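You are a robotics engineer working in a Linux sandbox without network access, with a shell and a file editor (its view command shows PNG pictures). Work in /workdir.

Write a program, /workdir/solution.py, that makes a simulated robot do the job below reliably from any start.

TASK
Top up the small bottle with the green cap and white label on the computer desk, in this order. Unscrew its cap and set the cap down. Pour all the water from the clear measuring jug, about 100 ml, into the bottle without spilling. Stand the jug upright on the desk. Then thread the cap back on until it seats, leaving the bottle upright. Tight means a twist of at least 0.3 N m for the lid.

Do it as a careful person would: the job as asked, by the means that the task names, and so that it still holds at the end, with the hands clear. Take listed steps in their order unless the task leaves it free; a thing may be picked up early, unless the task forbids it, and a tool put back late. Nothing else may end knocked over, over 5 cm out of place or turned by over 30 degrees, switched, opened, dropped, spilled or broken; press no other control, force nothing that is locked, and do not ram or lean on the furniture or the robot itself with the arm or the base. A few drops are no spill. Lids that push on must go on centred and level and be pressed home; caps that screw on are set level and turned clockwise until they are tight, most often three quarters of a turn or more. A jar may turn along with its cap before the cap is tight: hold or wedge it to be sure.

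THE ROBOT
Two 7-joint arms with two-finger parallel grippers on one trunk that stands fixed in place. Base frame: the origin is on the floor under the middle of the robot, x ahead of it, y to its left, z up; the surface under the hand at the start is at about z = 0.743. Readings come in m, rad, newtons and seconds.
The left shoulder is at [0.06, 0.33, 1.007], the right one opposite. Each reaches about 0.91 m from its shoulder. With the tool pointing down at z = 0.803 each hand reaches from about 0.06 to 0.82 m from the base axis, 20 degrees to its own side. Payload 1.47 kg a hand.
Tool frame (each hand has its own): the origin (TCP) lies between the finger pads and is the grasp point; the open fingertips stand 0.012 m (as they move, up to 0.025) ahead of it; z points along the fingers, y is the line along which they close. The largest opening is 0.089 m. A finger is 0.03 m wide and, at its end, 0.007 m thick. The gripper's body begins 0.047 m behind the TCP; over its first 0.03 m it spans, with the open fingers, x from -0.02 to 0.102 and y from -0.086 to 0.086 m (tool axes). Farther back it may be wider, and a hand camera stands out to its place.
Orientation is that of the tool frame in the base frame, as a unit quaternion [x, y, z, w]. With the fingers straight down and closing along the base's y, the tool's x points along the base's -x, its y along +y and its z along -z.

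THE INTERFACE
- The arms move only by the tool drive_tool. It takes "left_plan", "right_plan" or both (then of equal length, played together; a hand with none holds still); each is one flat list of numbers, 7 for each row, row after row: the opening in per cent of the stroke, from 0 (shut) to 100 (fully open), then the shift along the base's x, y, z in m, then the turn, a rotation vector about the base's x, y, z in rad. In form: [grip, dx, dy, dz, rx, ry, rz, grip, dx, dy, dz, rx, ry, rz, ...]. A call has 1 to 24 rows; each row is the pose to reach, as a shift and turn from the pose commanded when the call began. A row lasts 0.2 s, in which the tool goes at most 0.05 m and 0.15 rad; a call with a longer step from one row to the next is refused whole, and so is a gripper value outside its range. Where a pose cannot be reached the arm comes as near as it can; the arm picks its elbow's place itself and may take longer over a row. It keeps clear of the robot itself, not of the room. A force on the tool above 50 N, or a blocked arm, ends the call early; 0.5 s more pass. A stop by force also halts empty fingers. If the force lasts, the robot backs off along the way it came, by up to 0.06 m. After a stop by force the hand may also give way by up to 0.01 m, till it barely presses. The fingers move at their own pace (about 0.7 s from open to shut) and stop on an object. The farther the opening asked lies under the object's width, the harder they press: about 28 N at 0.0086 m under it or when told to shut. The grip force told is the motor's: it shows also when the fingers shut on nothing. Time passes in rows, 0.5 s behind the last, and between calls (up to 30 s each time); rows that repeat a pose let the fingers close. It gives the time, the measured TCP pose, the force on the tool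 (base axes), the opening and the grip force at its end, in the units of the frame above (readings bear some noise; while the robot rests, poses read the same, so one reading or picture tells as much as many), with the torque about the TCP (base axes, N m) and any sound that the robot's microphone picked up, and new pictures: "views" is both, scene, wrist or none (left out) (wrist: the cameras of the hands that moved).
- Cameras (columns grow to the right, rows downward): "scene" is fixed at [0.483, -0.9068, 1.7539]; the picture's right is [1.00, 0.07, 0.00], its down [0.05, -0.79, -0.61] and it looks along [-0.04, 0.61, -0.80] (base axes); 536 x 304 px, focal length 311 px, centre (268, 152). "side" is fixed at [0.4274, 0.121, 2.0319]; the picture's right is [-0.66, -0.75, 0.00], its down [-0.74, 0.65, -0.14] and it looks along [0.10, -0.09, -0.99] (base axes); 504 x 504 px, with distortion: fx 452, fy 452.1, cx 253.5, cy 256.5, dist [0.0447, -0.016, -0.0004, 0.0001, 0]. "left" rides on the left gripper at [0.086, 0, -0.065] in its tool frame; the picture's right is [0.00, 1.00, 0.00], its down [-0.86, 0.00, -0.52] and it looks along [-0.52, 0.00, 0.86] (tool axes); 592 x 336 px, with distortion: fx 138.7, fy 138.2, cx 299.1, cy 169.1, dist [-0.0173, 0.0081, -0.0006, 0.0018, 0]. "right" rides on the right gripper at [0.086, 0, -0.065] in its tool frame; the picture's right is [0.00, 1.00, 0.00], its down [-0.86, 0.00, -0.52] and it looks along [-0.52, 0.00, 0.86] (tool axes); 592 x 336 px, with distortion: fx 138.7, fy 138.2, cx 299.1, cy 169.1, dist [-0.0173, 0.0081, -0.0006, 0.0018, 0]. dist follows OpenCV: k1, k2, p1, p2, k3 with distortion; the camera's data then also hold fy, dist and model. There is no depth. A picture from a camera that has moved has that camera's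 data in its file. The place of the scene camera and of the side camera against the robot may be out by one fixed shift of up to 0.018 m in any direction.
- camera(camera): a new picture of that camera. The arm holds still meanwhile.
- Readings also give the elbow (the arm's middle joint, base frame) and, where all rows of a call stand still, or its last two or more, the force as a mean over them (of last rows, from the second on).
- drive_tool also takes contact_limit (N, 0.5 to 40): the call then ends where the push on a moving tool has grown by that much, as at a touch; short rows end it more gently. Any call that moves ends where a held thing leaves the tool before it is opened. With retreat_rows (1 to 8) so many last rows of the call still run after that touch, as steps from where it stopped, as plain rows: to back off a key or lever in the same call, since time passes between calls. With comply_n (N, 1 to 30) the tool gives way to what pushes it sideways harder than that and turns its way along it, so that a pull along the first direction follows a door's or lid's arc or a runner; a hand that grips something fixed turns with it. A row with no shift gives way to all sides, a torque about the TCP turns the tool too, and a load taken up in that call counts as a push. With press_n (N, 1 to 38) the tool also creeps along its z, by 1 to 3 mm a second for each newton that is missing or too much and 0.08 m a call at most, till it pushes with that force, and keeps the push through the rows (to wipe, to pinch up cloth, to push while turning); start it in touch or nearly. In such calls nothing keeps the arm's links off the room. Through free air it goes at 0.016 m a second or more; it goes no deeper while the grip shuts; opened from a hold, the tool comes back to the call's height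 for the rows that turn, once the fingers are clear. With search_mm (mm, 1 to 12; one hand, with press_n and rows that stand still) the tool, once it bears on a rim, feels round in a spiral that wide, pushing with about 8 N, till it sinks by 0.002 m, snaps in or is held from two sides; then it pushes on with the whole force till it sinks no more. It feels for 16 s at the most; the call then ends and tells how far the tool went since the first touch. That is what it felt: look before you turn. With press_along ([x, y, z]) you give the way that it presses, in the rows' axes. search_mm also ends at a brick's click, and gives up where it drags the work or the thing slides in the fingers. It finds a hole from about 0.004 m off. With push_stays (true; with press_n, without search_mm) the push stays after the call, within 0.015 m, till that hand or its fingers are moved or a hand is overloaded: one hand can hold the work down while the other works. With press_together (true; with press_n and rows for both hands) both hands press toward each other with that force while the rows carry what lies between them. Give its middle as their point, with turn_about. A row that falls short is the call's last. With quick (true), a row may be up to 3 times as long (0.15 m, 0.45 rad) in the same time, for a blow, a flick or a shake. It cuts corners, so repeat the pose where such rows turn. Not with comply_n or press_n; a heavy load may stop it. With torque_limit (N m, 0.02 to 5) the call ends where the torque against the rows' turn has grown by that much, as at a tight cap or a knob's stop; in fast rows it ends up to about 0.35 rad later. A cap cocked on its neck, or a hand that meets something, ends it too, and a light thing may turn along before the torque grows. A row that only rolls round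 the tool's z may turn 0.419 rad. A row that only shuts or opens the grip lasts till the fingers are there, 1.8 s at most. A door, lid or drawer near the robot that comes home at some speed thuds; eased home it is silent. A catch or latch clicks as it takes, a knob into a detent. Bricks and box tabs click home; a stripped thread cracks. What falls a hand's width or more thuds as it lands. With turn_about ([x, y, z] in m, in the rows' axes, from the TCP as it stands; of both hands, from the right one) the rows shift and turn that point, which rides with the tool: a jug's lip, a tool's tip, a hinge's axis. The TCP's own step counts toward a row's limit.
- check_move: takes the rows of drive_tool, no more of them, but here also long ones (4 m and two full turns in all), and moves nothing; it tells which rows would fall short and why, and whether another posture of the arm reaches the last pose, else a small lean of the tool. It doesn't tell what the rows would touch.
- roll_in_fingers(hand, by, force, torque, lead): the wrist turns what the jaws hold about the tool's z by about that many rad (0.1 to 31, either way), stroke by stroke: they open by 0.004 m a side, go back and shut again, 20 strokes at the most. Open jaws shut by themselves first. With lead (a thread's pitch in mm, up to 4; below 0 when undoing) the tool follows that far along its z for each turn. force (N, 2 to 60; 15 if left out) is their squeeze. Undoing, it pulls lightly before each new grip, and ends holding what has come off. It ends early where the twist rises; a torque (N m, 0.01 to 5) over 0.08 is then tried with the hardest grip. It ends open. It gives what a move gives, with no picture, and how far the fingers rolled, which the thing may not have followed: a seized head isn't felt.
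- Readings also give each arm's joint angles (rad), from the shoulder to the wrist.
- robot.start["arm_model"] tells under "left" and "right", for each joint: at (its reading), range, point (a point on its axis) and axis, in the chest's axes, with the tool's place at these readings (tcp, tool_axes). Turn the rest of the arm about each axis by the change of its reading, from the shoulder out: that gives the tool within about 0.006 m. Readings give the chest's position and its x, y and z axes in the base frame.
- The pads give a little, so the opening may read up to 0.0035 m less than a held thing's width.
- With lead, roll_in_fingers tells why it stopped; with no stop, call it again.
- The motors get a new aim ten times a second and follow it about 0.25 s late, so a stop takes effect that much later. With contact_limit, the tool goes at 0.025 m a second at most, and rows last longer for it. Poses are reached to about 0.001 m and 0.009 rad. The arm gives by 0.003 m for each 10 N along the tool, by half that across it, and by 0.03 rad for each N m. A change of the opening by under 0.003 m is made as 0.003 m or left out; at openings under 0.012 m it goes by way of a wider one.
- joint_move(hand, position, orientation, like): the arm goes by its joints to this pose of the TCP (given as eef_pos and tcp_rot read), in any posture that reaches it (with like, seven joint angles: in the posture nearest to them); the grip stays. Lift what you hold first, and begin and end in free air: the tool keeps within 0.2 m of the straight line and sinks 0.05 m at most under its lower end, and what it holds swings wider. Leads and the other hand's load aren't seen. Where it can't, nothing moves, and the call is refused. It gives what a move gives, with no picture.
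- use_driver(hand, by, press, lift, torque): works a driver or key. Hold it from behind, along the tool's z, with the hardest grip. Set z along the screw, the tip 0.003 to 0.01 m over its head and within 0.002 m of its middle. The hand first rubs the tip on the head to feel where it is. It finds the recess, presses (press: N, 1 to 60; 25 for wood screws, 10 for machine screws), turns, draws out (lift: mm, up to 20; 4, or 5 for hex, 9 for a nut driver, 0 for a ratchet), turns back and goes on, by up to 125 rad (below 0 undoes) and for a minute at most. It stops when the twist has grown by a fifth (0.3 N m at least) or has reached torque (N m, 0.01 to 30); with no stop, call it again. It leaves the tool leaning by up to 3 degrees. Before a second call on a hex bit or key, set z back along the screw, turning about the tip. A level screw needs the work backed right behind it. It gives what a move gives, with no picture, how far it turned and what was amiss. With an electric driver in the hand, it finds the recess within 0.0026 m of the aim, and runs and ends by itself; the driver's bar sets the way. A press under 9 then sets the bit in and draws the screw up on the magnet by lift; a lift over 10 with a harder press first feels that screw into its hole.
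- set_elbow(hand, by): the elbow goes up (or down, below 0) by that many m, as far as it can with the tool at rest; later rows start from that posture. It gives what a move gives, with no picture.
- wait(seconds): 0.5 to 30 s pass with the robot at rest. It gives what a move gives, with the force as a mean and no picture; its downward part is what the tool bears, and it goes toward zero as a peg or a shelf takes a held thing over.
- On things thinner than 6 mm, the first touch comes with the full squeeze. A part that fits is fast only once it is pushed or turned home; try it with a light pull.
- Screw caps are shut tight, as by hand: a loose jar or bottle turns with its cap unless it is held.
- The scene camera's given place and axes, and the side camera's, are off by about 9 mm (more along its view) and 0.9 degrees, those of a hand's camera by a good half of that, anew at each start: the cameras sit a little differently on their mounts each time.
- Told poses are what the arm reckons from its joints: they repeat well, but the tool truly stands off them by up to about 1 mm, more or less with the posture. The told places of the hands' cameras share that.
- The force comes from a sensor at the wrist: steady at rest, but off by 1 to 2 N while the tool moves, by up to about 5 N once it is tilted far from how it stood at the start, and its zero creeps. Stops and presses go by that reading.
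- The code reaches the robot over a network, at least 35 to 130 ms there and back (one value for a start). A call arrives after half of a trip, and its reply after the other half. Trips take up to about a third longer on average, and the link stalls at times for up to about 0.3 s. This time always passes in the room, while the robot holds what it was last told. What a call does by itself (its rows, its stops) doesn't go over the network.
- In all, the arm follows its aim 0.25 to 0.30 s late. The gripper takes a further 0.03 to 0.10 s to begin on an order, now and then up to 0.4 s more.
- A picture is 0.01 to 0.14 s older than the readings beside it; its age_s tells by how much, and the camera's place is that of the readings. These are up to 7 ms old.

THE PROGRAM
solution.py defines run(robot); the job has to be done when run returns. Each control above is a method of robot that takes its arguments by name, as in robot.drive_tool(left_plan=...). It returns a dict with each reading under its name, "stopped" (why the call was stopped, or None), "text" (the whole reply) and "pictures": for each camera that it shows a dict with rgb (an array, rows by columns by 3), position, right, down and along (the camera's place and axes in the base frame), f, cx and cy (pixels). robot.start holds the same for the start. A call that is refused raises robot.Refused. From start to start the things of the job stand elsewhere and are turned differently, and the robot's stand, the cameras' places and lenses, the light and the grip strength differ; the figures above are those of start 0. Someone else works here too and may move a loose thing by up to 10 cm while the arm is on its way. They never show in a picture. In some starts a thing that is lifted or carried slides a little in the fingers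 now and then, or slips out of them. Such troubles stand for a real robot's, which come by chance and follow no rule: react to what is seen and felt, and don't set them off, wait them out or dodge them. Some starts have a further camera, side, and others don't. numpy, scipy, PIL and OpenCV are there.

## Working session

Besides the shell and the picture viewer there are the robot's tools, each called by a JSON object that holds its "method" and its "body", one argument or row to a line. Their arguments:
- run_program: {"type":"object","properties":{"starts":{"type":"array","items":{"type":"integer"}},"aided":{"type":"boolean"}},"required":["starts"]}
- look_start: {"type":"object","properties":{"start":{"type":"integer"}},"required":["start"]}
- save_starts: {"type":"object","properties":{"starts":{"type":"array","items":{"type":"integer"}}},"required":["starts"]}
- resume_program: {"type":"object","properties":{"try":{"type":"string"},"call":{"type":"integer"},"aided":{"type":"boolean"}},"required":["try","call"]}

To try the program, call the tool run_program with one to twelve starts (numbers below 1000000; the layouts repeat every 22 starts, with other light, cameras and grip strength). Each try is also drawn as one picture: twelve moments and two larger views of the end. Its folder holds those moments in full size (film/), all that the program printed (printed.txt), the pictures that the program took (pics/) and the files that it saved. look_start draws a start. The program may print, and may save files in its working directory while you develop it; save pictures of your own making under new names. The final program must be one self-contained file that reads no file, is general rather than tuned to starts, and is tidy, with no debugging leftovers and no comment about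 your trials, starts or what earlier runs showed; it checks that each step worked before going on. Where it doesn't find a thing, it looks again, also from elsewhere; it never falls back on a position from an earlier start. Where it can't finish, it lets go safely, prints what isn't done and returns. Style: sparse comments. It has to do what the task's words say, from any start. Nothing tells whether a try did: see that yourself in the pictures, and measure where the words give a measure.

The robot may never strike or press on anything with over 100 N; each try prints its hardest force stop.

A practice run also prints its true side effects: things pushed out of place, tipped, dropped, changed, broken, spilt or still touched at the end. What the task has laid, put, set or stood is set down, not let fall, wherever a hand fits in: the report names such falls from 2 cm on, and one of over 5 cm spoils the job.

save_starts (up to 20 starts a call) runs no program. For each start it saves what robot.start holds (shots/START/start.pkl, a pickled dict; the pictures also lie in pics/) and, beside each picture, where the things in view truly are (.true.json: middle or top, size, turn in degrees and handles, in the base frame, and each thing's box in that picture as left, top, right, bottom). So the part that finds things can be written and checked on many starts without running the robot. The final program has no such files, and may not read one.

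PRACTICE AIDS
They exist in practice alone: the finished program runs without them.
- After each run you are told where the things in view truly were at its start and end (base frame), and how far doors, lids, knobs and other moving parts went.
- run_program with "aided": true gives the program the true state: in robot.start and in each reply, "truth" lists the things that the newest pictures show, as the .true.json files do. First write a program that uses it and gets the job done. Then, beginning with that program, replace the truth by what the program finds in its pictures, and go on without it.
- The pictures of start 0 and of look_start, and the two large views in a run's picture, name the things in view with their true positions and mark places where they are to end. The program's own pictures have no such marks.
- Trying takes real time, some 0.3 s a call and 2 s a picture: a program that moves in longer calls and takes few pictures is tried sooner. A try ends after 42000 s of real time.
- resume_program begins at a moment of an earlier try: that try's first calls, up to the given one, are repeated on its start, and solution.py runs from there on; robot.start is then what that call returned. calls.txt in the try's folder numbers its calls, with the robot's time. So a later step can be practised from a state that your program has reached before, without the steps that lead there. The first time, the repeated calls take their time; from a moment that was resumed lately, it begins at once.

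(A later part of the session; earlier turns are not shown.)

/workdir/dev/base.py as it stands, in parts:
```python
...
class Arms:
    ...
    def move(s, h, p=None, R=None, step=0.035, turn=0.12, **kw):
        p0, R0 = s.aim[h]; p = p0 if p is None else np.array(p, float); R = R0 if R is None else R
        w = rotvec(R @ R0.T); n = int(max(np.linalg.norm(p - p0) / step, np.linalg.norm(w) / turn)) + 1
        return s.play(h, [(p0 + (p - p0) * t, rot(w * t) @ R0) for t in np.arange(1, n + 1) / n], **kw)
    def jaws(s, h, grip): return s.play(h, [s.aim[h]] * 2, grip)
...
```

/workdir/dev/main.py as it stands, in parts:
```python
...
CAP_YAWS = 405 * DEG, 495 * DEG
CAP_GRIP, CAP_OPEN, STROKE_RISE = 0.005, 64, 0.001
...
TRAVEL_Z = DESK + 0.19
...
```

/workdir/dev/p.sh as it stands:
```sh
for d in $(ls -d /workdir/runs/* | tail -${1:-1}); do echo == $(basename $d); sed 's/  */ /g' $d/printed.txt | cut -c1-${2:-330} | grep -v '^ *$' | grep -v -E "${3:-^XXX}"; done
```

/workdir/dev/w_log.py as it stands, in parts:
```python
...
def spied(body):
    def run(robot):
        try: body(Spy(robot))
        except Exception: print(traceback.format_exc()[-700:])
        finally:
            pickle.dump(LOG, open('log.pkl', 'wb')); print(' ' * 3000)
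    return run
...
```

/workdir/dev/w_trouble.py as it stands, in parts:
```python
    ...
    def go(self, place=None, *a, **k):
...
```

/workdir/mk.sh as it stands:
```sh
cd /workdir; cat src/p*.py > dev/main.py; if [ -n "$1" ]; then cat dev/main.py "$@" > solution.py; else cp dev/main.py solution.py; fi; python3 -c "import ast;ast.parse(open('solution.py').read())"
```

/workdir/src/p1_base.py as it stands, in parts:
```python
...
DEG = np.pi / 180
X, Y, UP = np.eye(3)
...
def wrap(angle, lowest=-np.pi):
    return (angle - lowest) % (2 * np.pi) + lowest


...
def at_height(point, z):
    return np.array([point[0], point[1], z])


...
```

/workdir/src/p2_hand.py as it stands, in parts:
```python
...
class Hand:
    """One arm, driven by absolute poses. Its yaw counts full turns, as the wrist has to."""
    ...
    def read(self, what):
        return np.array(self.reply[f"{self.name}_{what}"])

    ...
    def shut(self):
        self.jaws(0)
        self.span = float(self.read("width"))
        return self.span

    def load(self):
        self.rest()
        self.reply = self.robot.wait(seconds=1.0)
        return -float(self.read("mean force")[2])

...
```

```bash
cd /workdir/dev; cat t17.py; python3 t17.py 024_start12 56 82 | cut -c1-220
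```

```text
from data import *
import sys
r=runs(sys.argv[1])[0];a,b=int(sys.argv[2]),int(sys.argv[3])
for l in r['log']:
    if not a<=(l['n'] or 0)<=b: continue
    if 'note' in l:
        if l['note'][0]!='carry': print('     ',*[np.round(v,3) if isinstance(v,(float,np.ndarray)) else v for v in l['note']])
        continue
    rp=l['reply'];T={t['name']:t for t in rp.get('truth') or []}
    if l['call']=='camera': print(l['n'],'cam',[(n[-3:],T[n]['centre'],T[n]['yaw'],T[n]['tilt']) for n in('measuring jug','lid') if n in T]);continue
    k=Linkage(r['log'][0]['reply']['arm_model']['left'],rp['chest position'],np.array(rp['left_joint angles']))
    print(l['n'],l['call'][:5],rp['time_s'],np.array(rp['left_eef_pos'])*1000,'tilt %.0f yaw %.0f psi %.0f'%(np.arccos(np.clip(-k.axes[2,2],-1,1))/DEG,np.arctan2(k.axes[1,0],k.axes[0,0])/DEG,k.swing/DEG),rp['left_width'],rp['left_contact_force'],rp['right_contact_force'],np.array(rp['left_joint angles']) if len(sys.argv)>4 else '')
56 drive 89.8 [ 482.  -123.4  890.6] tilt 0 yaw 135 psi 53 0.0456 [0.2, 0.4, 0.1] [-1.4, -1.1, -1.0] 
57 drive 91.9 [ 481.  -124.   922.7] tilt 0 yaw 135 psi 52 0.0456 [0.2, 0.3, -0.3] [-1.4, -1.1, -1.0] 
      EMU drop ('unscrew the cap', 'cap') 0.033
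58 drive 94.1 [ 482.  -124.   922.9] tilt 0 yaw 135 psi 52 0.0 [0.1, 0.4, 0.0] [-1.4, -1.1, -0.9] 
59 drive 94.9 [ 481.9 -123.7  932.5] tilt 0 yaw 135 psi 52 0.0 [0.4, 0.2, 0.0] [-1.3, -1.1, -1.0] 
      SLIP cap
60 drive 96.2 [ 481.9 -123.8  932.4] tilt 0 yaw 135 psi 52 0.0565 [0.4, 0.2, 0.1] [-1.4, -1.2, -1.1] 
61 drive 97.0 [ 481.9 -123.8  932.4] tilt 0 yaw 135 psi 52 0.0565 [0.3, 0.3, 0.1] [-1.3, -1.1, -1.0] 
62 cam [('jug', [0.548, 0.071, 0.815], 124.0, 0), ('lid', [0.482, -0.124, 0.863], -86.0, 0)]
      cap [ 0.5 -0.1  0.9] 0.003
63 drive 100.3 [ 481.7 -124.6  933.1] tilt 0 yaw 45 psi 39 0.0565 [-0.4, 0.5, -0.1] [-1.5, -1.1, -0.9] 
64 drive 101.0 [ 482.5 -124.2  902.5] tilt 0 yaw 45 psi 40 0.0565 [0.1, 0.1, -0.1] [-1.2, -0.9, -1.0] 
65 drive 102.7 [ 481.7 -124.6  873.8] tilt 0 yaw 45 psi 39 0.0565 [0.2, 0.1, 0.1] [-1.5, -1.2, -0.9] 
66 drive 104.4 [ 481.4 -124.7  873.5] tilt 0 yaw 45 psi 40 0.0447 [-0.5, 0.6, 0.3] [-0.7, -1.3, -0.9] 
67 drive 107.4 [ 481.6 -126.6  874.4] tilt 1 yaw 133 psi 52 0.0451 [0.9, -3.0, -0.3] [-2.0, 1.8, -0.4] 
68 drive 108.6 [ 481.8 -125.2  874.8] tilt 0 yaw 135 psi 53 0.0567 [-0.2, 0.3, -0.1] [-1.1, -1.0, -1.0] 
69 drive 111.7 [ 481.7 -124.9  875.3] tilt 0 yaw 45 psi 39 0.0567 [0.2, 0.6, 0.3] [-1.1, -0.9, -0.9] 
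70 drive 113.2 [ 482.4 -125.4  876. ] tilt 0 yaw 45 psi 39 0.0451 [2.2, -1.9, 0.8] [-3.3, 0.8, -0.8] 
71 drive 116.1 [ 482.3 -125.2  876.4] tilt 0 yaw 133 psi 52 0.0456 [2.1, -1.3, 0.3] [-3.6, 1.0, -0.5] 
72 drive 117.3 [ 481.7 -124.8  876. ] tilt 0 yaw 135 psi 53 0.0565 [-0.1, 0.0, 0.3] [-1.4, -0.7, -0.9] 
73 drive 120.3 [ 481.8 -125.   876.1] tilt 0 yaw 45 psi 40 0.0565 [-0.1, 0.1, 0.0] [-1.2, -1.0, -0.9] 
74 drive 122.0 [ 481.8 -124.9  876.3] tilt 0 yaw 45 psi 40 0.0447 [-0.2, 0.6, 0.2] [-0.8, -1.1, -0.9] 
75 drive 125.0 [ 477.9 -127.6  876.6] tilt 0 yaw 133 psi 52 0.0447 [-8.0, -1.4, 1.2] [6.1, 0.3, -1.0] 
76 drive 127.6 [ 475.4 -128.   876.4] tilt 1 yaw 132 psi 52 0.0567 [0.1, 0.2, 0.3] [-1.2, -0.8, -0.8] 
         !! drive_tool ["left hand out of reach, approached as far as the arm can: row 1 (row 1: the arm can't take that pose from this posture; short by 0.0 m and 0.052 rad)"]
77 drive 130.4 [ 488.3 -121.4  877.2] tilt 0 yaw 45 psi 40 0.0567 [0.3, 0.1, -0.7] [-1.7, -0.8, -1.0] 
78 drive 131.2 [ 483.6 -123.1  877.2] tilt 0 yaw 45 psi 40 0.0571 [3.6, -0.8, -1.1] [-4.8, -0.2, -0.7] 
79 drive 133.1 [ 484.6 -124.4  879.1] tilt 0 yaw 45 psi 40 0.0456 [6.8, -3.6, 0.0] [-8.2, 3.0, -0.4] 
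80 drive 136.1 [ 478.2 -127.5  880. ] tilt 1 yaw 134 psi 51 0.0456 [-6.0, -2.5, 3.4] [4.2, 2.2, -0.8] 
81 drive 137.6 [ 477.7 -127.   880.5] tilt 0 yaw 135 psi 51 0.0456 [-0.3, -0.6, 0.1] [-1.0, -0.5, -0.9] 
82 drive 138.5 [ 477.9 -127.3  879.9] tilt 0 yaw 135 psi 51 0.0456 [-1.2, 0.0, 3.1] [-0.2, -1.0, -0.7] 
```

```bash
cd /workdir/dev; cat > t41.py <<'E'
import pickle,sys,numpy as np
# truth changes of things over a run
d,names=sys.argv[1],sys.argv[2].split(',');a,b=map(int,sys.argv[3:5])
last={}
for l in pickle.load(open('/workdir/runs/'+d+'/log.pkl','rb')):
    if 'reply' not in l or not a<=l['n']<=b: continue
    for t in l['reply'].get('truth') or []:
        for n in names:
            if t['name'].endswith(n) and t['name']!='laptop lid':
                v=(t['centre'],t['yaw'],t['tilt'])
                if v!=last.get(n): print(l['n'],round(l['reply']['time_s'],1),l.get('tag'),n,v,'hand',l['reply']['left_eef_pos'])
                last[n]=v
E
python3 t41.py 024_start0 jug 118 170; python3 t41.py 019_start3 jug 85 170; python3 t41.py 024_start12 lid,bottle 50 150; python3 t41.py 024_start18 lid,bottle 50 135; python3 t41.py 024_start18 lid 340 360
```

```text
118 192.9 stand the emptied jug on the desk jug ([0.485, 0.133, 0.816], 12.0, 0) hand [0.5451, 0.1474, 0.8691]
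119 194.1 stand the emptied jug on the desk jug ([0.486, 0.133, 0.815], 12.0, 0) hand [0.5451, 0.1474, 0.8692]
129 208.4 screw the cap on jug ([0.457, 0.208, 0.815], 18.0, 0) hand [0.53, 0.0106, 0.9332]
85 150.8 stand the emptied jug on the desk jug ([0.449, 0.114, 0.817], 146.0, 0) hand [0.392, 0.1418, 0.8812]
86 152.2 stand the emptied jug on the desk jug ([0.449, 0.114, 0.816], 147.0, 0) hand [0.3915, 0.142, 0.8804]
87 153.4 stand the emptied jug on the desk jug ([0.449, 0.114, 0.815], 146.0, 0) hand [0.3916, 0.1419, 0.8804]
93 159.8 screw the cap on jug ([0.476, 0.08, 0.815], 147.0, 0) hand [0.5637, -0.0244, 0.9331]
50 75.2 unscrew the cap bottle ([0.482, -0.124, 0.805], -85.0, 0) hand [0.4821, -0.1236, 0.877]
50 75.2 unscrew the cap lid ([0.482, -0.124, 0.861], 95.0, 0) hand [0.4821, -0.1236, 0.877]
51 78.2 unscrew the cap lid ([0.482, -0.124, 0.863], -175.0, 0) hand [0.4818, -0.1237, 0.8782]
55 87.0 unscrew the cap lid ([0.482, -0.124, 0.863], -86.0, 0) hand [0.482, -0.1238, 0.8785]
56 89.8 unscrew the cap lid ([0.482, -0.123, 0.876], -85.0, 0) hand [0.482, -0.1234, 0.8906]
57 91.9 unscrew the cap lid ([0.481, -0.124, 0.908], -85.0, 0) hand [0.481, -0.124, 0.9227]
58 94.1 unscrew the cap lid ([0.482, -0.124, 0.863], -86.0, 0) hand [0.482, -0.124, 0.9229]
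67 107.4 unscrew the cap bottle ([0.481, -0.127, 0.805], -1.0, 1) hand [0.4816, -0.1266, 0.8744]
67 107.4 unscrew the cap lid ([0.481, -0.126, 0.863], 0.0, 1) hand [0.4816, -0.1266, 0.8744]
68 108.6 unscrew the cap bottle ([0.482, -0.129, 0.805], -3.0, 1) hand [0.4818, -0.1252, 0.8748]
68 108.6 unscrew the cap lid ([0.482, -0.128, 0.863], -3.0, 1) hand [0.4818, -0.1252, 0.8748]
70 113.2 unscrew the cap bottle ([0.481, -0.128, 0.805], -3.0, 2) hand [0.4824, -0.1254, 0.876]
70 113.2 unscrew the cap lid ([0.481, -0.127, 0.863], -3.0, 2) hand [0.4824, -0.1254, 0.876]
71 116.1 unscrew the cap bottle ([0.48, -0.123, 0.805], 21.0, 0) hand [0.4823, -0.1252, 0.8764]
71 116.1 unscrew the cap lid ([0.48, -0.123, 0.863], 22.0, 0) hand [0.4823, -0.1252, 0.8764]
72 117.3 unscrew the cap bottle ([0.482, -0.124, 0.805], 19.0, 0) hand [0.4817, -0.1248, 0.876]
72 117.3 unscrew the cap lid ([0.482, -0.124, 0.863], 20.0, 0) hand [0.4817, -0.1248, 0.876]
75 125.0 unscrew the cap bottle ([0.484, -0.134, 0.806], 52.0, 3) hand [0.4779, -0.1276, 0.8766]
75 125.0 unscrew the cap lid ([0.486, -0.136, 0.864], 53.0, 3) hand [0.4779, -0.1276, 0.8766]
76 127.6 unscrew the cap bottle ([0.482, -0.133, 0.805], 50.0, 3) hand [0.4754, -0.128, 0.8764]
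76 127.6 unscrew the cap lid ([0.482, -0.136, 0.863], 51.0, 3) hand [0.4754, -0.128, 0.8764]
77 130.4 unscrew the cap lid ([0.482, -0.136, 0.863], 49.0, 3) hand [0.4883, -0.1214, 0.8772]
78 131.2 unscrew the cap bottle ([0.48, -0.132, 0.806], 50.0, 3) hand [0.4836, -0.1231, 0.8772]
78 131.2 unscrew the cap lid ([0.48, -0.135, 0.863], 40.0, 3) hand [0.4836, -0.1231, 0.8772]
79 133.1 unscrew the cap bottle ([0.478, -0.129, 0.805], 50.0, 2) hand [0.4846, -0.1244, 0.8791]
79 133.1 unscrew the cap lid ([0.478, -0.131, 0.863], 38.0, 2) hand [0.4846, -0.1244, 0.8791]
80 136.1 unscrew the cap bottle ([0.484, -0.133, 0.805], 50.0, 2) hand [0.4782, -0.1275, 0.88]
80 136.1 unscrew the cap lid ([0.485, -0.135, 0.864], 127.0, 3) hand [0.4782, -0.1275, 0.88]
81 137.6 unscrew the cap bottle ([0.484, -0.133, 0.806], 50.0, 2) hand [0.4777, -0.127, 0.8805]
81 137.6 unscrew the cap lid ([0.485, -0.134, 0.865], 128.0, 3) hand [0.4777, -0.127, 0.8805]
82 138.5 unscrew the cap bottle ([0.484, -0.133, 0.805], 50.0, 2) hand [0.4779, -0.1273, 0.8799]
82 138.5 unscrew the cap lid ([0.485, -0.134, 0.864], 128.0, 3) hand [0.4779, -0.1273, 0.8799]
83 139.7 unscrew the cap bottle ([0.484, -0.132, 0.806], 50.0, 2) hand [0.4781, -0.1275, 0.8779]
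83 139.7 unscrew the cap lid ([0.485, -0.134, 0.864], 128.0, 2) hand [0.4781, -0.1275, 0.8779]
84 142.7 unscrew the cap bottle ([0.482, -0.131, 0.806], 50.0, 2) hand [0.4799, -0.1269, 0.8781]
84 142.7 unscrew the cap lid ([0.482, -0.133, 0.864], 63.0, 2) hand [0.4799, -0.1269, 0.8781]
85 143.4 unscrew the cap bottle ([0.482, -0.13, 0.806], 50.0, 2) hand [0.48, -0.1261, 0.8781]
85 143.4 unscrew the cap lid ([0.483, -0.132, 0.864], 63.0, 2) hand [0.48, -0.1261, 0.8781]
86 144.6 unscrew the cap bottle ([0.48, -0.127, 0.806], 50.0, 2) hand [0.4819, -0.1268, 0.8796]
86 144.6 unscrew the cap lid ([0.48, -0.129, 0.864], 63.0, 1) hand [0.4819, -0.1268, 0.8796]
87 147.6 unscrew the cap bottle ([0.479, -0.119, 0.806], 82.0, 1) hand [0.4835, -0.1231, 0.88]
87 147.6 unscrew the cap lid ([0.479, -0.118, 0.864], 105.0, 1) hand [0.4835, -0.1231, 0.88]
88 149.1 unscrew the cap bottle ([0.479, -0.118, 0.807], 82.0, 1) hand [0.4831, -0.1229, 0.8809]
88 149.1 unscrew the cap lid ([0.479, -0.118, 0.865], 105.0, 1) hand [0.4831, -0.1229, 0.8809]
89 149.9 unscrew the cap bottle ([0.479, -0.118, 0.806], 82.0, 1) hand [0.4833, -0.1227, 0.8802]
89 149.9 unscrew the cap lid ([0.479, -0.118, 0.864], 105.0, 1) hand [0.4833, -0.1227, 0.8802]
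90 151.0 unscrew the cap bottle ([0.479, -0.118, 0.807], 82.0, 1) hand [0.4833, -0.1231, 0.8791]
90 151.0 unscrew the cap lid ([0.479, -0.118, 0.865], 104.0, 1) hand [0.4833, -0.1231, 0.8791]
91 154.0 unscrew the cap lid ([0.479, -0.118, 0.865], 98.0, 1) hand [0.483, -0.122, 0.8794]
92 154.8 unscrew the cap bottle ([0.479, -0.119, 0.807], 82.0, 1) hand [0.4832, -0.1236, 0.8791]
92 154.8 unscrew the cap lid ([0.479, -0.119, 0.865], 98.0, 0) hand [0.4832, -0.1236, 0.8791]
93 156.2 unscrew the cap bottle ([0.481, -0.123, 0.805], 81.0, 0) hand [0.4816, -0.123, 0.8802]
93 156.2 unscrew the cap lid ([0.481, -0.123, 0.863], 97.0, 0) hand [0.4816, -0.123, 0.8802]
94 159.1 unscrew the cap bottle ([0.482, -0.14, 0.806], 132.0, 1) hand [0.4759, -0.1326, 0.8812]
94 159.1 unscrew the cap lid ([0.483, -0.141, 0.864], 155.0, 1) hand [0.4759, -0.1326, 0.8812]
95 160.7 unscrew the cap bottle ([0.481, -0.14, 0.807], 132.0, 1) hand [0.4761, -0.1326, 0.8823]
95 160.7 unscrew the cap lid ([0.483, -0.141, 0.865], 155.0, 1) hand [0.4761, -0.1326, 0.8823]
96 161.4 unscrew the cap bottle ([0.482, -0.14, 0.806], 132.0, 1) hand [0.4759, -0.1326, 0.8812]
96 161.4 unscrew the cap lid ([0.483, -0.141, 0.864], 155.0, 1) hand [0.4759, -0.1326, 0.8812]
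97 162.6 unscrew the cap bottle ([0.481, -0.139, 0.807], 132.0, 1) hand [0.4761, -0.1323, 0.8793]
97 162.6 unscrew the cap lid ([0.482, -0.14, 0.865], 155.0, 1) hand [0.4761, -0.1323, 0.8793]
98 165.6 unscrew the cap bottle ([0.479, -0.137, 0.808], 132.0, 1) hand [0.4771, -0.1324, 0.8786]
98 165.6 unscrew the cap lid ([0.48, -0.138, 0.865], 92.0, 1) hand [0.4771, -0.1324, 0.8786]
99 166.3 unscrew the cap bottle ([0.48, -0.134, 0.808], 132.0, 1) hand [0.4789, -0.1281, 0.879]
99 166.3 unscrew the cap lid ([0.481, -0.135, 0.866], 95.0, 1) hand [0.4789, -0.1281, 0.879]
100 168.0 unscrew the cap bottle ([0.478, -0.132, 0.808], 133.0, 1) hand [0.4806, -0.1292, 0.881]
100 168.0 unscrew the cap lid ([0.478, -0.131, 0.865], 97.0, 1) hand [0.4806, -0.1292, 0.881]
101 171.0 unscrew the cap bottle ([0.48, -0.135, 0.807], 133.0, 2) hand [0.4786, -0.1303, 0.8809]
101 171.0 unscrew the cap lid ([0.481, -0.133, 0.865], -174.0, 1) hand [0.4786, -0.1303, 0.8809]
102 172.4 unscrew the cap bottle ([0.48, -0.134, 0.808], 133.0, 2) hand [0.4787, -0.1296, 0.882]
102 172.4 unscrew the cap lid ([0.481, -0.132, 0.866], -174.0, 1) hand [0.4787, -0.1296, 0.882]
103 173.2 unscrew the cap bottle ([0.48, -0.134, 0.807], 133.0, 2) hand [0.4787, -0.1295, 0.8806]
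103 173.2 unscrew the cap lid ([0.481, -0.133, 0.865], -174.0, 1) hand [0.4787, -0.1295, 0.8806]
104 174.3 unscrew the cap bottle ([0.48, -0.134, 0.808], 133.0, 2) hand [0.4784, -0.1296, 0.8789]
104 174.3 unscrew the cap lid ([0.481, -0.132, 0.866], -174.0, 2) hand [0.4784, -0.1296, 0.8789]
106 178.1 unscrew the cap lid ([0.48, -0.132, 0.866], -167.0, 2) hand [0.4815, -0.1242, 0.8793]
107 179.8 unscrew the cap bottle ([0.478, -0.131, 0.807], 133.0, 2) hand [0.483, -0.1253, 0.8805]
107 179.8 unscrew the cap lid ([0.478, -0.129, 0.865], -167.0, 2) hand [0.483, -0.1253, 0.8805]
108 182.8 unscrew the cap bottle ([0.482, -0.134, 0.807], 133.0, 2) hand [0.4786, -0.1266, 0.8808]
108 182.8 unscrew the cap lid ([0.483, -0.132, 0.866], -77.0, 1) hand [0.4786, -0.1266, 0.8808]
109 184.6 unscrew the cap bottle ([0.482, -0.133, 0.809], 133.0, 2) hand [0.4786, -0.1263, 0.8823]
109 184.6 unscrew the cap lid ([0.482, -0.131, 0.867], -77.0, 1) hand [0.4786, -0.1263, 0.8823]
110 185.4 unscrew the cap bottle ([0.482, -0.133, 0.808], 133.0, 2) hand [0.4784, -0.1266, 0.881]
110 185.4 unscrew the cap lid ([0.482, -0.132, 0.866], -77.0, 1) hand [0.4784, -0.1266, 0.881]
111 186.6 unscrew the cap bottle ([0.482, -0.133, 0.809], 133.0, 2) hand [0.4786, -0.1263, 0.8789]
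111 186.6 unscrew the cap lid ([0.482, -0.131, 0.866], -77.0, 2) hand [0.4786, -0.1263, 0.8789]
112 189.7 unscrew the cap lid ([0.482, -0.131, 0.867], -102.0, 1) hand [0.4791, -0.1264, 0.8789]
113 190.4 unscrew the cap bottle ([0.482, -0.133, 0.808], 133.0, 2) hand [0.4813, -0.1241, 0.879]
113 190.4 unscrew the cap lid ([0.482, -0.131, 0.867], -94.0, 2) hand [0.4813, -0.1241, 0.879]
114 191.8 unscrew the cap bottle ([0.479, -0.13, 0.808], 133.0, 2) hand [0.483, -0.1262, 0.8803]
114 191.8 unscrew the cap lid ([0.48, -0.128, 0.866], -94.0, 2) hand [0.483, -0.1262, 0.8803]
115 194.8 unscrew the cap bottle ([0.483, -0.128, 0.807], 144.0, 1) hand [0.4809, -0.125, 0.8799]
115 194.8 unscrew the cap lid ([0.484, -0.129, 0.865], -80.0, 2) hand [0.4809, -0.125, 0.8799]
116 196.5 unscrew the cap bottle ([0.482, -0.128, 0.809], 144.0, 2) hand [0.4806, -0.1241, 0.8811]
116 196.5 unscrew the cap lid ([0.484, -0.128, 0.867], -81.0, 2) hand [0.4806, -0.1241, 0.8811]
117 197.3 unscrew the cap bottle ([0.482, -0.128, 0.808], 144.0, 2) hand [0.4809, -0.1242, 0.8805]
117 197.3 unscrew the cap lid ([0.484, -0.129, 0.866], -81.0, 2) hand [0.4809, -0.1242, 0.8805]
118 198.4 unscrew the cap bottle ([0.482, -0.128, 0.809], 144.0, 1) hand [0.4808, -0.1243, 0.8795]
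118 198.4 unscrew the cap lid ([0.484, -0.128, 0.867], -81.0, 1) hand [0.4808, -0.1243, 0.8795]
120 202.9 unscrew the cap bottle ([0.48, -0.125, 0.808], 144.0, 1) hand [0.4817, -0.1261, 0.8804]
120 202.9 unscrew the cap lid ([0.481, -0.126, 0.866], -81.0, 1) hand [0.4817, -0.1261, 0.8804]
121 205.9 unscrew the cap bottle ([0.481, -0.126, 0.808], 148.0, 1) hand [0.4813, -0.1241, 0.8809]
121 205.9 unscrew the cap lid ([0.482, -0.126, 0.866], -77.0, 1) hand [0.4813, -0.1241, 0.8809]
122 207.5 unscrew the cap bottle ([0.481, -0.126, 0.809], 148.0, 1) hand [0.4812, -0.1239, 0.8817]
122 207.5 unscrew the cap lid ([0.482, -0.125, 0.867], -77.0, 1) hand [0.4812, -0.1239, 0.8817]
123 208.3 unscrew the cap bottle ([0.481, -0.126, 0.808], 148.0, 1) hand [0.4812, -0.1241, 0.8807]
123 208.3 unscrew the cap lid ([0.482, -0.126, 0.866], -76.0, 1) hand [0.4812, -0.1241, 0.8807]
124 209.4 unscrew the cap bottle ([0.481, -0.126, 0.809], 147.0, 1) hand [0.4809, -0.1243, 0.8789]
124 209.4 unscrew the cap lid ([0.482, -0.126, 0.867], -78.0, 1) hand [0.4809, -0.1243, 0.8789]
126 213.8 unscrew the cap bottle ([0.48, -0.125, 0.809], 147.0, 1) hand [0.4809, -0.1252, 0.8796]
126 213.8 unscrew the cap lid ([0.481, -0.124, 0.867], -78.0, 1) hand [0.4809, -0.1252, 0.8796]
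127 216.7 unscrew the cap bottle ([0.482, -0.128, 0.809], 150.0, 1) hand [0.4804, -0.1227, 0.8795]
127 216.7 unscrew the cap lid ([0.484, -0.127, 0.867], -75.0, 1) hand [0.4804, -0.1227, 0.8795]
128 218.3 unscrew the cap bottle ([0.482, -0.128, 0.81], 150.0, 1) hand [0.4804, -0.123, 0.881]
128 218.3 unscrew the cap lid ([0.484, -0.128, 0.868], -75.0, 1) hand [0.4804, -0.123, 0.881]
129 219.1 unscrew the cap bottle ([0.482, -0.128, 0.809], 150.0, 1) hand [0.4805, -0.124, 0.8802]
129 219.1 unscrew the cap lid ([0.484, -0.128, 0.867], -75.0, 1) hand [0.4805, -0.124, 0.8802]
130 220.2 unscrew the cap bottle ([0.482, -0.128, 0.81], 149.0, 1) hand [0.4802, -0.1237, 0.8791]
130 220.2 unscrew the cap lid ([0.483, -0.127, 0.868], -76.0, 1) hand [0.4802, -0.1237, 0.8791]
132 224.9 unscrew the cap bottle ([0.481, -0.125, 0.81], 150.0, 1) hand [0.4819, -0.1252, 0.8802]
132 224.9 unscrew the cap lid ([0.482, -0.125, 0.868], -76.0, 1) hand [0.4819, -0.1252, 0.8802]
133 228.4 unscrew the cap bottle ([0.479, -0.121, 0.809], 177.0, 2) hand [0.4826, -0.1231, 0.8797]
133 228.4 unscrew the cap lid ([0.48, -0.119, 0.867], -48.0, 2) hand [0.4826, -0.1231, 0.8797]
134 229.8 unscrew the cap bottle ([0.479, -0.12, 0.81], 178.0, 2) hand [0.4825, -0.1229, 0.8806]
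134 229.8 unscrew the cap lid ([0.479, -0.119, 0.868], -47.0, 2) hand [0.4825, -0.1229, 0.8806]
135 230.6 unscrew the cap bottle ([0.478, -0.12, 0.809], 178.0, 2) hand [0.482, -0.123, 0.8801]
135 230.6 unscrew the cap lid ([0.479, -0.119, 0.867], -47.0, 2) hand [0.482, -0.123, 0.8801]
136 231.8 unscrew the cap bottle ([0.479, -0.12, 0.81], 177.0, 2) hand [0.4804, -0.1244, 0.8795]
136 231.8 unscrew the cap lid ([0.48, -0.118, 0.868], -48.0, 2) hand [0.4804, -0.1244, 0.8795]
141 239.2 unscrew the cap bottle ([0.479, -0.122, 0.805], 177.0, 1) hand [0.48, -0.1241, 0.9828]
141 239.2 unscrew the cap lid ([0.478, -0.122, 0.863], -48.0, 1) hand [0.48, -0.1241, 0.9828]
142 240.6 unscrew the cap bottle ([0.48, -0.122, 0.804], 177.0, 0) hand [0.48, -0.124, 0.9829]
142 240.6 unscrew the cap lid ([0.48, -0.122, 0.863], -48.0, 0) hand [0.48, -0.124, 0.9829]Traceback (most recent call last):
  File "/workdir/dev/t41.py", line 5, in <module>
    for l in pickle.load(open('/workdir/runs/'+d+'/log.pkl','rb')):
                         ~~~~^^^^^^^^^^^^^^^^^^^^^^^^^^^^^^^^^^^^
FileNotFoundError: [Errno 2] No such file or directory: '/workdir/runs/024_start18/log.pkl'
Traceback (most recent call last):
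  File "/workdir/dev/t41.py", line 5, in <module>
    for l in pickle.load(open('/workdir/runs/'+d+'/log.pkl','rb')):
                         ~~~~^^^^^^^^^^^^^^^^^^^^^^^^^^^^^^^^^^^^
FileNotFoundError: [Errno 2] No such file or directory: '/workdir/runs/024_start18/log.pkl'
```

```bash
cd /workdir/dev; python3 - <<'E'
import pickle
L=pickle.load(open('/workdir/runs/024_start12/log.pkl','rb'))
for l in L:
    if 'reply' in l and (40<=l['n']<=44 or 54<=l['n']<=56 or 66<=l['n']<=88) and l['call']!='camera':
        r=l['reply']; print(l['n'],r['left_eef_pos'][2],r['left_width'],r['left_contact_force'],r['left_moment'],'R',r['right_width'],r['right_grasp_force'],r['right_moment'],[x[:90] for x in r['text'].split('\n') if 'heard' in x or 'stopped' in x])
E
python3 - <<'E'
import re
s=open('/workdir/runs/024_start18/calls.txt').read().split('\n')
print('\n'.join(x[:130] for x in s[60:75]))
E
```

```text
40 0.8739 0.0567 [0.2, -0.2, 0.5] [0.02, 0.04, -0.01] R 0.0611 27.6 [0.19, -0.04, -0.13] []
41 0.8743 0.0451 [0.2, -0.1, 0.5] [0.04, 0.07, 0.0] R 0.0611 28.0 [0.18, -0.05, -0.13] []
42 0.8752 0.0451 [-1.0, -0.2, 0.2] [0.03, 0.02, -0.03] R 0.0611 27.4 [0.19, 0.02, -0.14] []
43 0.8752 0.0567 [0.3, -0.3, 0.1] [0.05, 0.05, 0.0] R 0.0611 27.4 [0.2, -0.05, -0.17] []
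44 0.8752 0.0567 [-0.1, 0.1, 0.5] [-0.01, -0.02, 0.0] R 0.0611 27.3 [0.18, -0.05, -0.16] []
54 0.8778 0.0456 [0.3, 0.3, 0.1] [-0.04, 0.05, -0.01] R 0.0611 27.6 [0.17, -0.05, -0.12] []
55 0.8785 0.0456 [0.1, 0.5, 0.1] [-0.06, 0.01, -0.02] R 0.0611 27.7 [0.19, -0.05, -0.15] []
56 0.8906 0.0456 [0.2, 0.4, 0.1] [-0.06, 0.03, -0.02] R 0.0611 27.6 [0.18, -0.04, -0.16] []
66 0.8735 0.0447 [-0.5, 0.6, 0.3] [-0.04, -0.01, -0.01] R 0.0611 27.3 [0.15, -0.05, -0.15] []
67 0.8744 0.0451 [0.9, -3.0, -0.3] [-0.17, 0.16, -1.04] R 0.0611 27.7 [0.2, -0.22, 0.89] []
68 0.8748 0.0567 [-0.2, 0.3, -0.1] [-0.06, -0.03, -0.01] R 0.0611 27.6 [0.17, -0.04, -0.14] []
69 0.8753 0.0567 [0.2, 0.6, 0.3] [-0.1, 0.02, 0.0] R 0.0611 27.3 [0.15, -0.03, -0.13] []
70 0.876 0.0451 [2.2, -1.9, 0.8] [-0.03, -0.04, 0.0] R 0.0611 27.5 [0.04, -0.15, -0.09] []
71 0.8764 0.0456 [2.1, -1.3, 0.3] [-0.1, -0.07, -1.11] R 0.0605 25.1 [0.04, -0.15, 0.97] []
72 0.876 0.0565 [-0.1, 0.0, 0.3] [-0.01, -0.02, -0.01] R 0.0605 25.1 [0.16, -0.04, -0.17] []
73 0.8761 0.0565 [-0.1, 0.1, 0.0] [-0.01, -0.02, 0.0] R 0.0605 25.1 [0.16, -0.03, -0.14] []
74 0.8763 0.0447 [-0.2, 0.6, 0.2] [-0.05, 0.03, 0.0] R 0.0605 25.1 [0.16, -0.03, -0.13] []
75 0.8766 0.0447 [-8.0, -1.4, 1.2] [0.04, -0.24, -1.12] R 0.0605 26.4 [0.07, 0.59, 0.89] []
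76 0.8764 0.0567 [0.1, 0.2, 0.3] [-0.03, 0.01, 0.0] R 0.0605 25.6 [0.13, -0.04, -0.13] []
77 0.8772 0.0567 [0.3, 0.1, -0.7] [-0.06, -0.02, 0.0] R 0.0605 25.8 [0.15, -0.07, -0.16] []
78 0.8772 0.0571 [3.6, -0.8, -1.1] [0.03, 0.01, 0.08] R 0.0605 25.6 [0.13, -0.26, -0.21] []
79 0.8791 0.0456 [6.8, -3.6, 0.0] [-0.15, -0.14, 0.03] R 0.0605 25.4 [-0.07, -0.36, -0.1] []
80 0.88 0.0456 [-6.0, -2.5, 3.4] [-0.12, 0.0, -0.08] R 0.0605 26.0 [-0.04, 0.31, -0.12] []
81 0.8805 0.0456 [-0.3, -0.6, 0.1] [0.02, -0.02, 0.0] R 0.0605 25.7 [0.13, -0.02, -0.14] ['stopped in row 5 (left hand): the force on the tool changed by as much as was asked; the c']
82 0.8799 0.0456 [-1.2, 0.0, 3.1] [0.06, -0.09, 0.0] R 0.0605 25.2 [0.09, 0.05, -0.13] []
83 0.8779 0.0565 [-0.1, 0.3, 0.0] [-0.05, -0.02, 0.0] R 0.0605 25.5 [0.17, -0.03, -0.12] []
84 0.8781 0.0571 [4.0, -1.7, -1.1] [0.02, -0.04, 0.06] R 0.0605 25.1 [0.06, -0.31, -0.22] []
85 0.8781 0.0571 [2.5, -2.9, -0.5] [0.02, -0.07, 0.0] R 0.0605 25.4 [-0.01, -0.22, -0.18] []
86 0.8796 0.0456 [6.0, -5.5, -0.1] [-0.14, -0.19, 0.0] R 0.0605 25.3 [-0.16, -0.31, -0.15] []
87 0.88 0.0447 [8.3, 0.3, 0.5] [-0.06, -0.17, -1.08] R 0.0605 25.5 [0.11, -0.4, 1.0] []
88 0.8809 0.0447 [0.5, 0.4, 0.4] [-0.05, -0.04, -0.07] R 0.0605 25.8 [0.11, -0.05, -0.07] ['stopped in row 5 (left hand): the force on the tool changed by as much as was asked; the c']
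61 95.3 s drive_tool
62 95.6 s camera
63 98.6 s drive_tool
64 99.4 s drive_tool
65 101.2 s drive_tool
66 102.9 s drive_tool
67 105.9 s drive_tool
68 108.0 s drive_tool
69 111.0 s drive_tool
70 112.8 s drive_tool
71 115.8 s drive_tool
72 117.8 s drive_tool
73 120.8 s drive_tool
74 122.6 s drive_tool
75 125.6 s drive_tool
```

```bash
cd /workdir
cat > dev/e20.py <<'E'

def show(tag, h):
    T = STATE['truth']; print(tag, h.read('eef_pos'), h.read('width'), h.read('contact_force'), h.read('moment'), T['lid']['centre'], T['lid']['yaw'], T['vitamin bottle']['centre'], T['vitamin bottle']['yaw'])
def body(robot):
    left = Hand(robot, 'left'); left.yaw = wrap(left.yaw, 380 * DEG); left.grip = CAP_OPEN
    top = np.array([.4818, -.124, .873]); place = top + CAP_GRIP * UP
    left.go(at_height(place, TRAVEL_Z), CAP_YAWS[0]); left.go(place, contact_limit=4); left.shut(); show('shut', left)
    print(left.move(place + .012 * UP, step=.0012, contact_limit=3)); show('pull', left)
    if left.place[2] > place[2] + .011: return
    print(left.move(yaw=left.yaw + 20 * DEG, turn=.03, torque_limit=.3)); show('turn', left)
    print(left.move(place + .012 * UP, step=.0012, contact_limit=3)); show('pull', left)
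    if left.place[2] > place[2] + .011: return
    print(left.move(yaw=left.yaw + 20 * DEG, turn=.03, torque_limit=.3)); show('turn', left)
    print(left.move(place + .012 * UP, step=.0012, contact_limit=3)); show('pull', left)
run = spied(body)
E
sh mk.sh dev/w_log.py dev/e20.py
```

```text
(no output)
```

{"method": "resume_program", "body": {
  "try": "024_start12",
  "call": 61,
  "aided": true
}}

```text
start 12: the program ran to its end; ended at 112 s after 6 calls; force stops 0; side effects: vitamins is still touched; vitamins/cap is still touched; picture: runs/025_start12/film.png
truly, at the start (base frame, m): vitamin bottle middle [0.482, -0.124, 0.804], turned -85.0 degrees; measuring jug middle [0.548, 0.071, 0.815], turned 124.0 degrees; desk top top [0.72, -0.14, 0.743], turned 0.0 degrees; lid middle [0.482, -0.124, 0.859], turned -85.0 degrees; laptop lid middle [0.535, -0.345, 0.761], turned to -0.0 degrees (shut 0.0, open 112.0); laptop middle [0.538, -0.345, 0.749], turned -91.0 degrees; power bank middle [0.57, 0.28, 0.75], turned 70.0 degrees
truly, at the end (base frame, m): vitamin bottle middle [0.482, -0.124, 0.805], turned -85.0 degrees; measuring jug middle [0.548, 0.071, 0.815], turned 124.0 degrees; desk top top [0.72, -0.14, 0.743], turned 0.0 degrees; lid middle [0.482, -0.124, 0.873], turned -66.0 degrees; laptop lid middle [0.535, -0.345, 0.761], turned to -0.0 degrees (shut 0.0, open 112.0); laptop middle [0.538, -0.345, 0.749], turned -91.0 degrees; computer space key middle [0.685, -0.026, 0.76], slid to -0.0 (shut 0.0, open 0.003); computer m key middle [0.71, -0.073, 0.76], slid to -0.0 (shut 0.0, open 0.003); computer n key middle [0.709, -0.053, 0.76], slid to -0.0 (shut 0.0, open 0.003); computer number pad 0 key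 middle [0.712, -0.212, 0.76], slid to -0.0 (shut 0.0, open 0.003); computer b key middle [0.709, -0.033, 0.76], slid to -0.0 (shut 0.0, open 0.003); computer enter key middle [0.732, -0.145, 0.76], slid to -0.0 (shut 0.0, open 0.003); computer keyboard middle [0.728, -0.1, 0.75], turned -89.0 degrees; computer l key middle [0.731, -0.107, 0.76], slid to -0.0 (shut 0.0, open 0.003); computer k key middle [0.731, -0.087, 0.76], slid to -0.0 (shut 0.0, open 0.003); computer v key middle [0.708, -0.013, 0.76], slid to -0.0 (shut 0.0, open 0.003)
truly, parts that move: laptop lid turns from 0 (shut) to 112 (open) degrees: -0 at the start, -0 to -0 on the way, -0 at the end; computer number pad 0 key slides from 0 (shut) to 3 (open) mm: -0 at the start, -0 to -0 on the way, -0 at the end; computer number pad 3 key slides from 0 (shut) to 3 (open) mm: -0 at the start, -0 to -0 on the way, -0 at the end; computer number pad 2 key slides from 0 (shut) to 3 (open) mm: -0 at the start, -0 to -0 on the way, -0 at the end; computer number pad 1 key slides from 0 (shut) to 3 (open) mm: -0 at the start, -0 to -0 on the way, -0 at the end; computer number pad 6 key slides from 0 (shut) to 3 (open) mm: -0 at the start, -0 to -0 on the way, -0 at the end; computer number pad 5 key slides from 0 (shut) to 3 (open) mm: -0 at the start, -0 to -0 on the way, -0 at the end; computer number pad 4 key slides from 0 (shut) to 3 (open) mm: -0 at the start, -0 to -0 on the way, -0 at the end
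```

```bash
cd /workdir; sh dev/p.sh 1 260
```

```text
== 025_start12
shut [ 0.482 -0.125 0.88 ] 0.0451 [-0.3 0.9 0.6] [-0.06 0.03 -0.01] [0.482, -0.124, 0.863] -86.0 [0.482, -0.124, 0.805] -85.0
False
pull [ 0.482 -0.125 0.881] 0.0451 [-0.1 1. 0.2] [-0.13 0.01 0. ] [0.482, -0.124, 0.864] -86.0 [0.482, -0.124, 0.805] -85.0
True
turn [ 0.482 -0.125 0.88 ] 0.0451 [-0.2 0.5 0.3] [-0.06 -0.02 -0.01] [0.482, -0.124, 0.863] -66.0 [0.482, -0.124, 0.805] -85.0
True
pull [ 0.481 -0.125 0.89 ] 0.0451 [-0.1 0.4 0.1] [-0.06 -0.01 -0.01] [0.482, -0.124, 0.873] -66.0 [0.482, -0.124, 0.805] -85.0
```

```bash
cd /workdir; cat > dev/e20.py <<'E'

def show(tag, h, ok=None):
    T = STATE['truth']; print(' ', tag, ok, 'z %.1f' % (h.read('eef_pos')[2] * 1000), 'yaw %.0f' % (h.yaw / DEG), h.read('width'), 'Fz', h.read('contact_force')[2], 'Mz', h.read('moment')[2], T['lid']['centre'], T['lid']['yaw'], T['lid']['tilt'], T['vitamin bottle']['centre'][2], T['vitamin bottle']['yaw'])
def body(robot):
    left = Hand(robot, 'left'); left.yaw = wrap(left.yaw, 380 * DEG); left.grip = CAP_OPEN
    top = np.array([.4818, -.124, .873])
    for dz, pull, h in ((.005, 0, .01), (.001, 0, .02), (.001, 1, .03), (.005, 1, .01), (.005, 0, .02), (.005, 1, .035), (.005, 1, .003), (.005, 1, .02)):
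        print('trial', dz, pull)
        place = top + dz * UP
        left.go(place + .03 * UP, CAP_YAWS[0]); left.go(place, step=.01); left.shut(); show('shut', left)
        off = False
        for k in range(5):
            if pull or k:
                off = left.move(left.place + .012 * UP, step=.0012, contact_limit=3); show('pull', left, off)
                if off: break
            show('turn', left, left.move(yaw=left.yaw + 20 * DEG, turn=.03, torque_limit=.3))
        if off: left.go(place + h * UP, step=.01)
        left.jaws(CAP_OPEN); show('dropped', left)
run = spied(body)
E
sh mk.sh dev/w_log.py dev/e20.py
```

```text
(no output)
```

{"method": "resume_program", "body": {
  "try": "024_start12",
  "call": 61,
  "aided": true
}}

```text
start 12: the program ran to its end; ended at 219 s after 79 calls; force stops 0; side effects: vitamins is still touched; picture: runs/026_start12/film.png
truly, at the start (base frame, m): vitamin bottle middle [0.482, -0.124, 0.804], turned -85.0 degrees; measuring jug middle [0.548, 0.071, 0.815], turned 124.0 degrees; desk top top [0.72, -0.14, 0.743], turned 0.0 degrees; lid middle [0.482, -0.124, 0.859], turned -85.0 degrees; laptop lid middle [0.535, -0.345, 0.761], turned to -0.0 degrees (shut 0.0, open 112.0); laptop middle [0.538, -0.345, 0.749], turned -91.0 degrees; power bank middle [0.57, 0.28, 0.75], turned 70.0 degrees
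truly, at the end (base frame, m): vitamin bottle middle [0.48, -0.122, 0.817], turned -78.0 degrees; measuring jug middle [0.548, 0.071, 0.815], turned 124.0 degrees; desk top top [0.72, -0.14, 0.743], turned 0.0 degrees; lid middle [0.575, -0.101, 0.753], turned -105.0 degrees; laptop lid middle [0.535, -0.345, 0.761], turned to -0.0 degrees (shut 0.0, open 112.0); laptop middle [0.538, -0.345, 0.749], turned -91.0 degrees; computer space key middle [0.685, -0.026, 0.76], slid to -0.0 (shut 0.0, open 0.003); computer m key middle [0.71, -0.073, 0.76], slid to -0.0 (shut 0.0, open 0.003); computer n key middle [0.709, -0.053, 0.76], slid to -0.0 (shut 0.0, open 0.003); computer number pad 0 key middle [0.712, -0.212, 0.76], slid to -0.0 (shut 0.0, open 0.003); computer b key middle [0.709, -0.033, 0.76], slid to -0.0 (shut 0.0, open 0.003); computer enter key middle [0.732, -0.145, 0.76], slid to -0.0 (shut 0.0, open 0.003); computer l key middle [0.731, -0.107, 0.76], slid to -0.0 (shut 0.0, open 0.003); computer keyboard middle [0.728, -0.1, 0.75], turned -89.0 degrees; computer k key middle [0.731, -0.087, 0.76], slid to -0.0 (shut 0.0, open 0.003); computer v key middle [0.708, -0.013, 0.76], slid to -0.0 (shut 0.0, open 0.003)
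truly, parts that move: laptop lid turns from 0 (shut) to 112 (open) degrees: -0 at the start, -0 to -0 on the way, -0 at the end; computer space key slides from 0 (shut) to 3 (open) mm: -0 at the start, -0 to -0 on the way, -0 at the end; computer m key slides from 0 (shut) to 3 (open) mm: -0 at the start, -0 to -0 on the way, -0 at the end; computer n key slides from 0 (shut) to 3 (open) mm: -0 at the start, -0 to -0 on the way, -0 at the end; computer number pad 0 key slides from 0 (shut) to 3 (open) mm: -0 at the start, -0 to -0 on the way, -0 at the end; computer b key slides from 0 (shut) to 3 (open) mm: -0 at the start, -0 to -0 on the way, -0 at the end; computer enter key slides from 0 (shut) to 3 (open) mm: -0 at the start, -0 to -0 on the way, -0 at the end; computer l key slides from 0 (shut) to 3 (open) mm: -0 at the start, -0 to -0 on the way, -0 at the end
```

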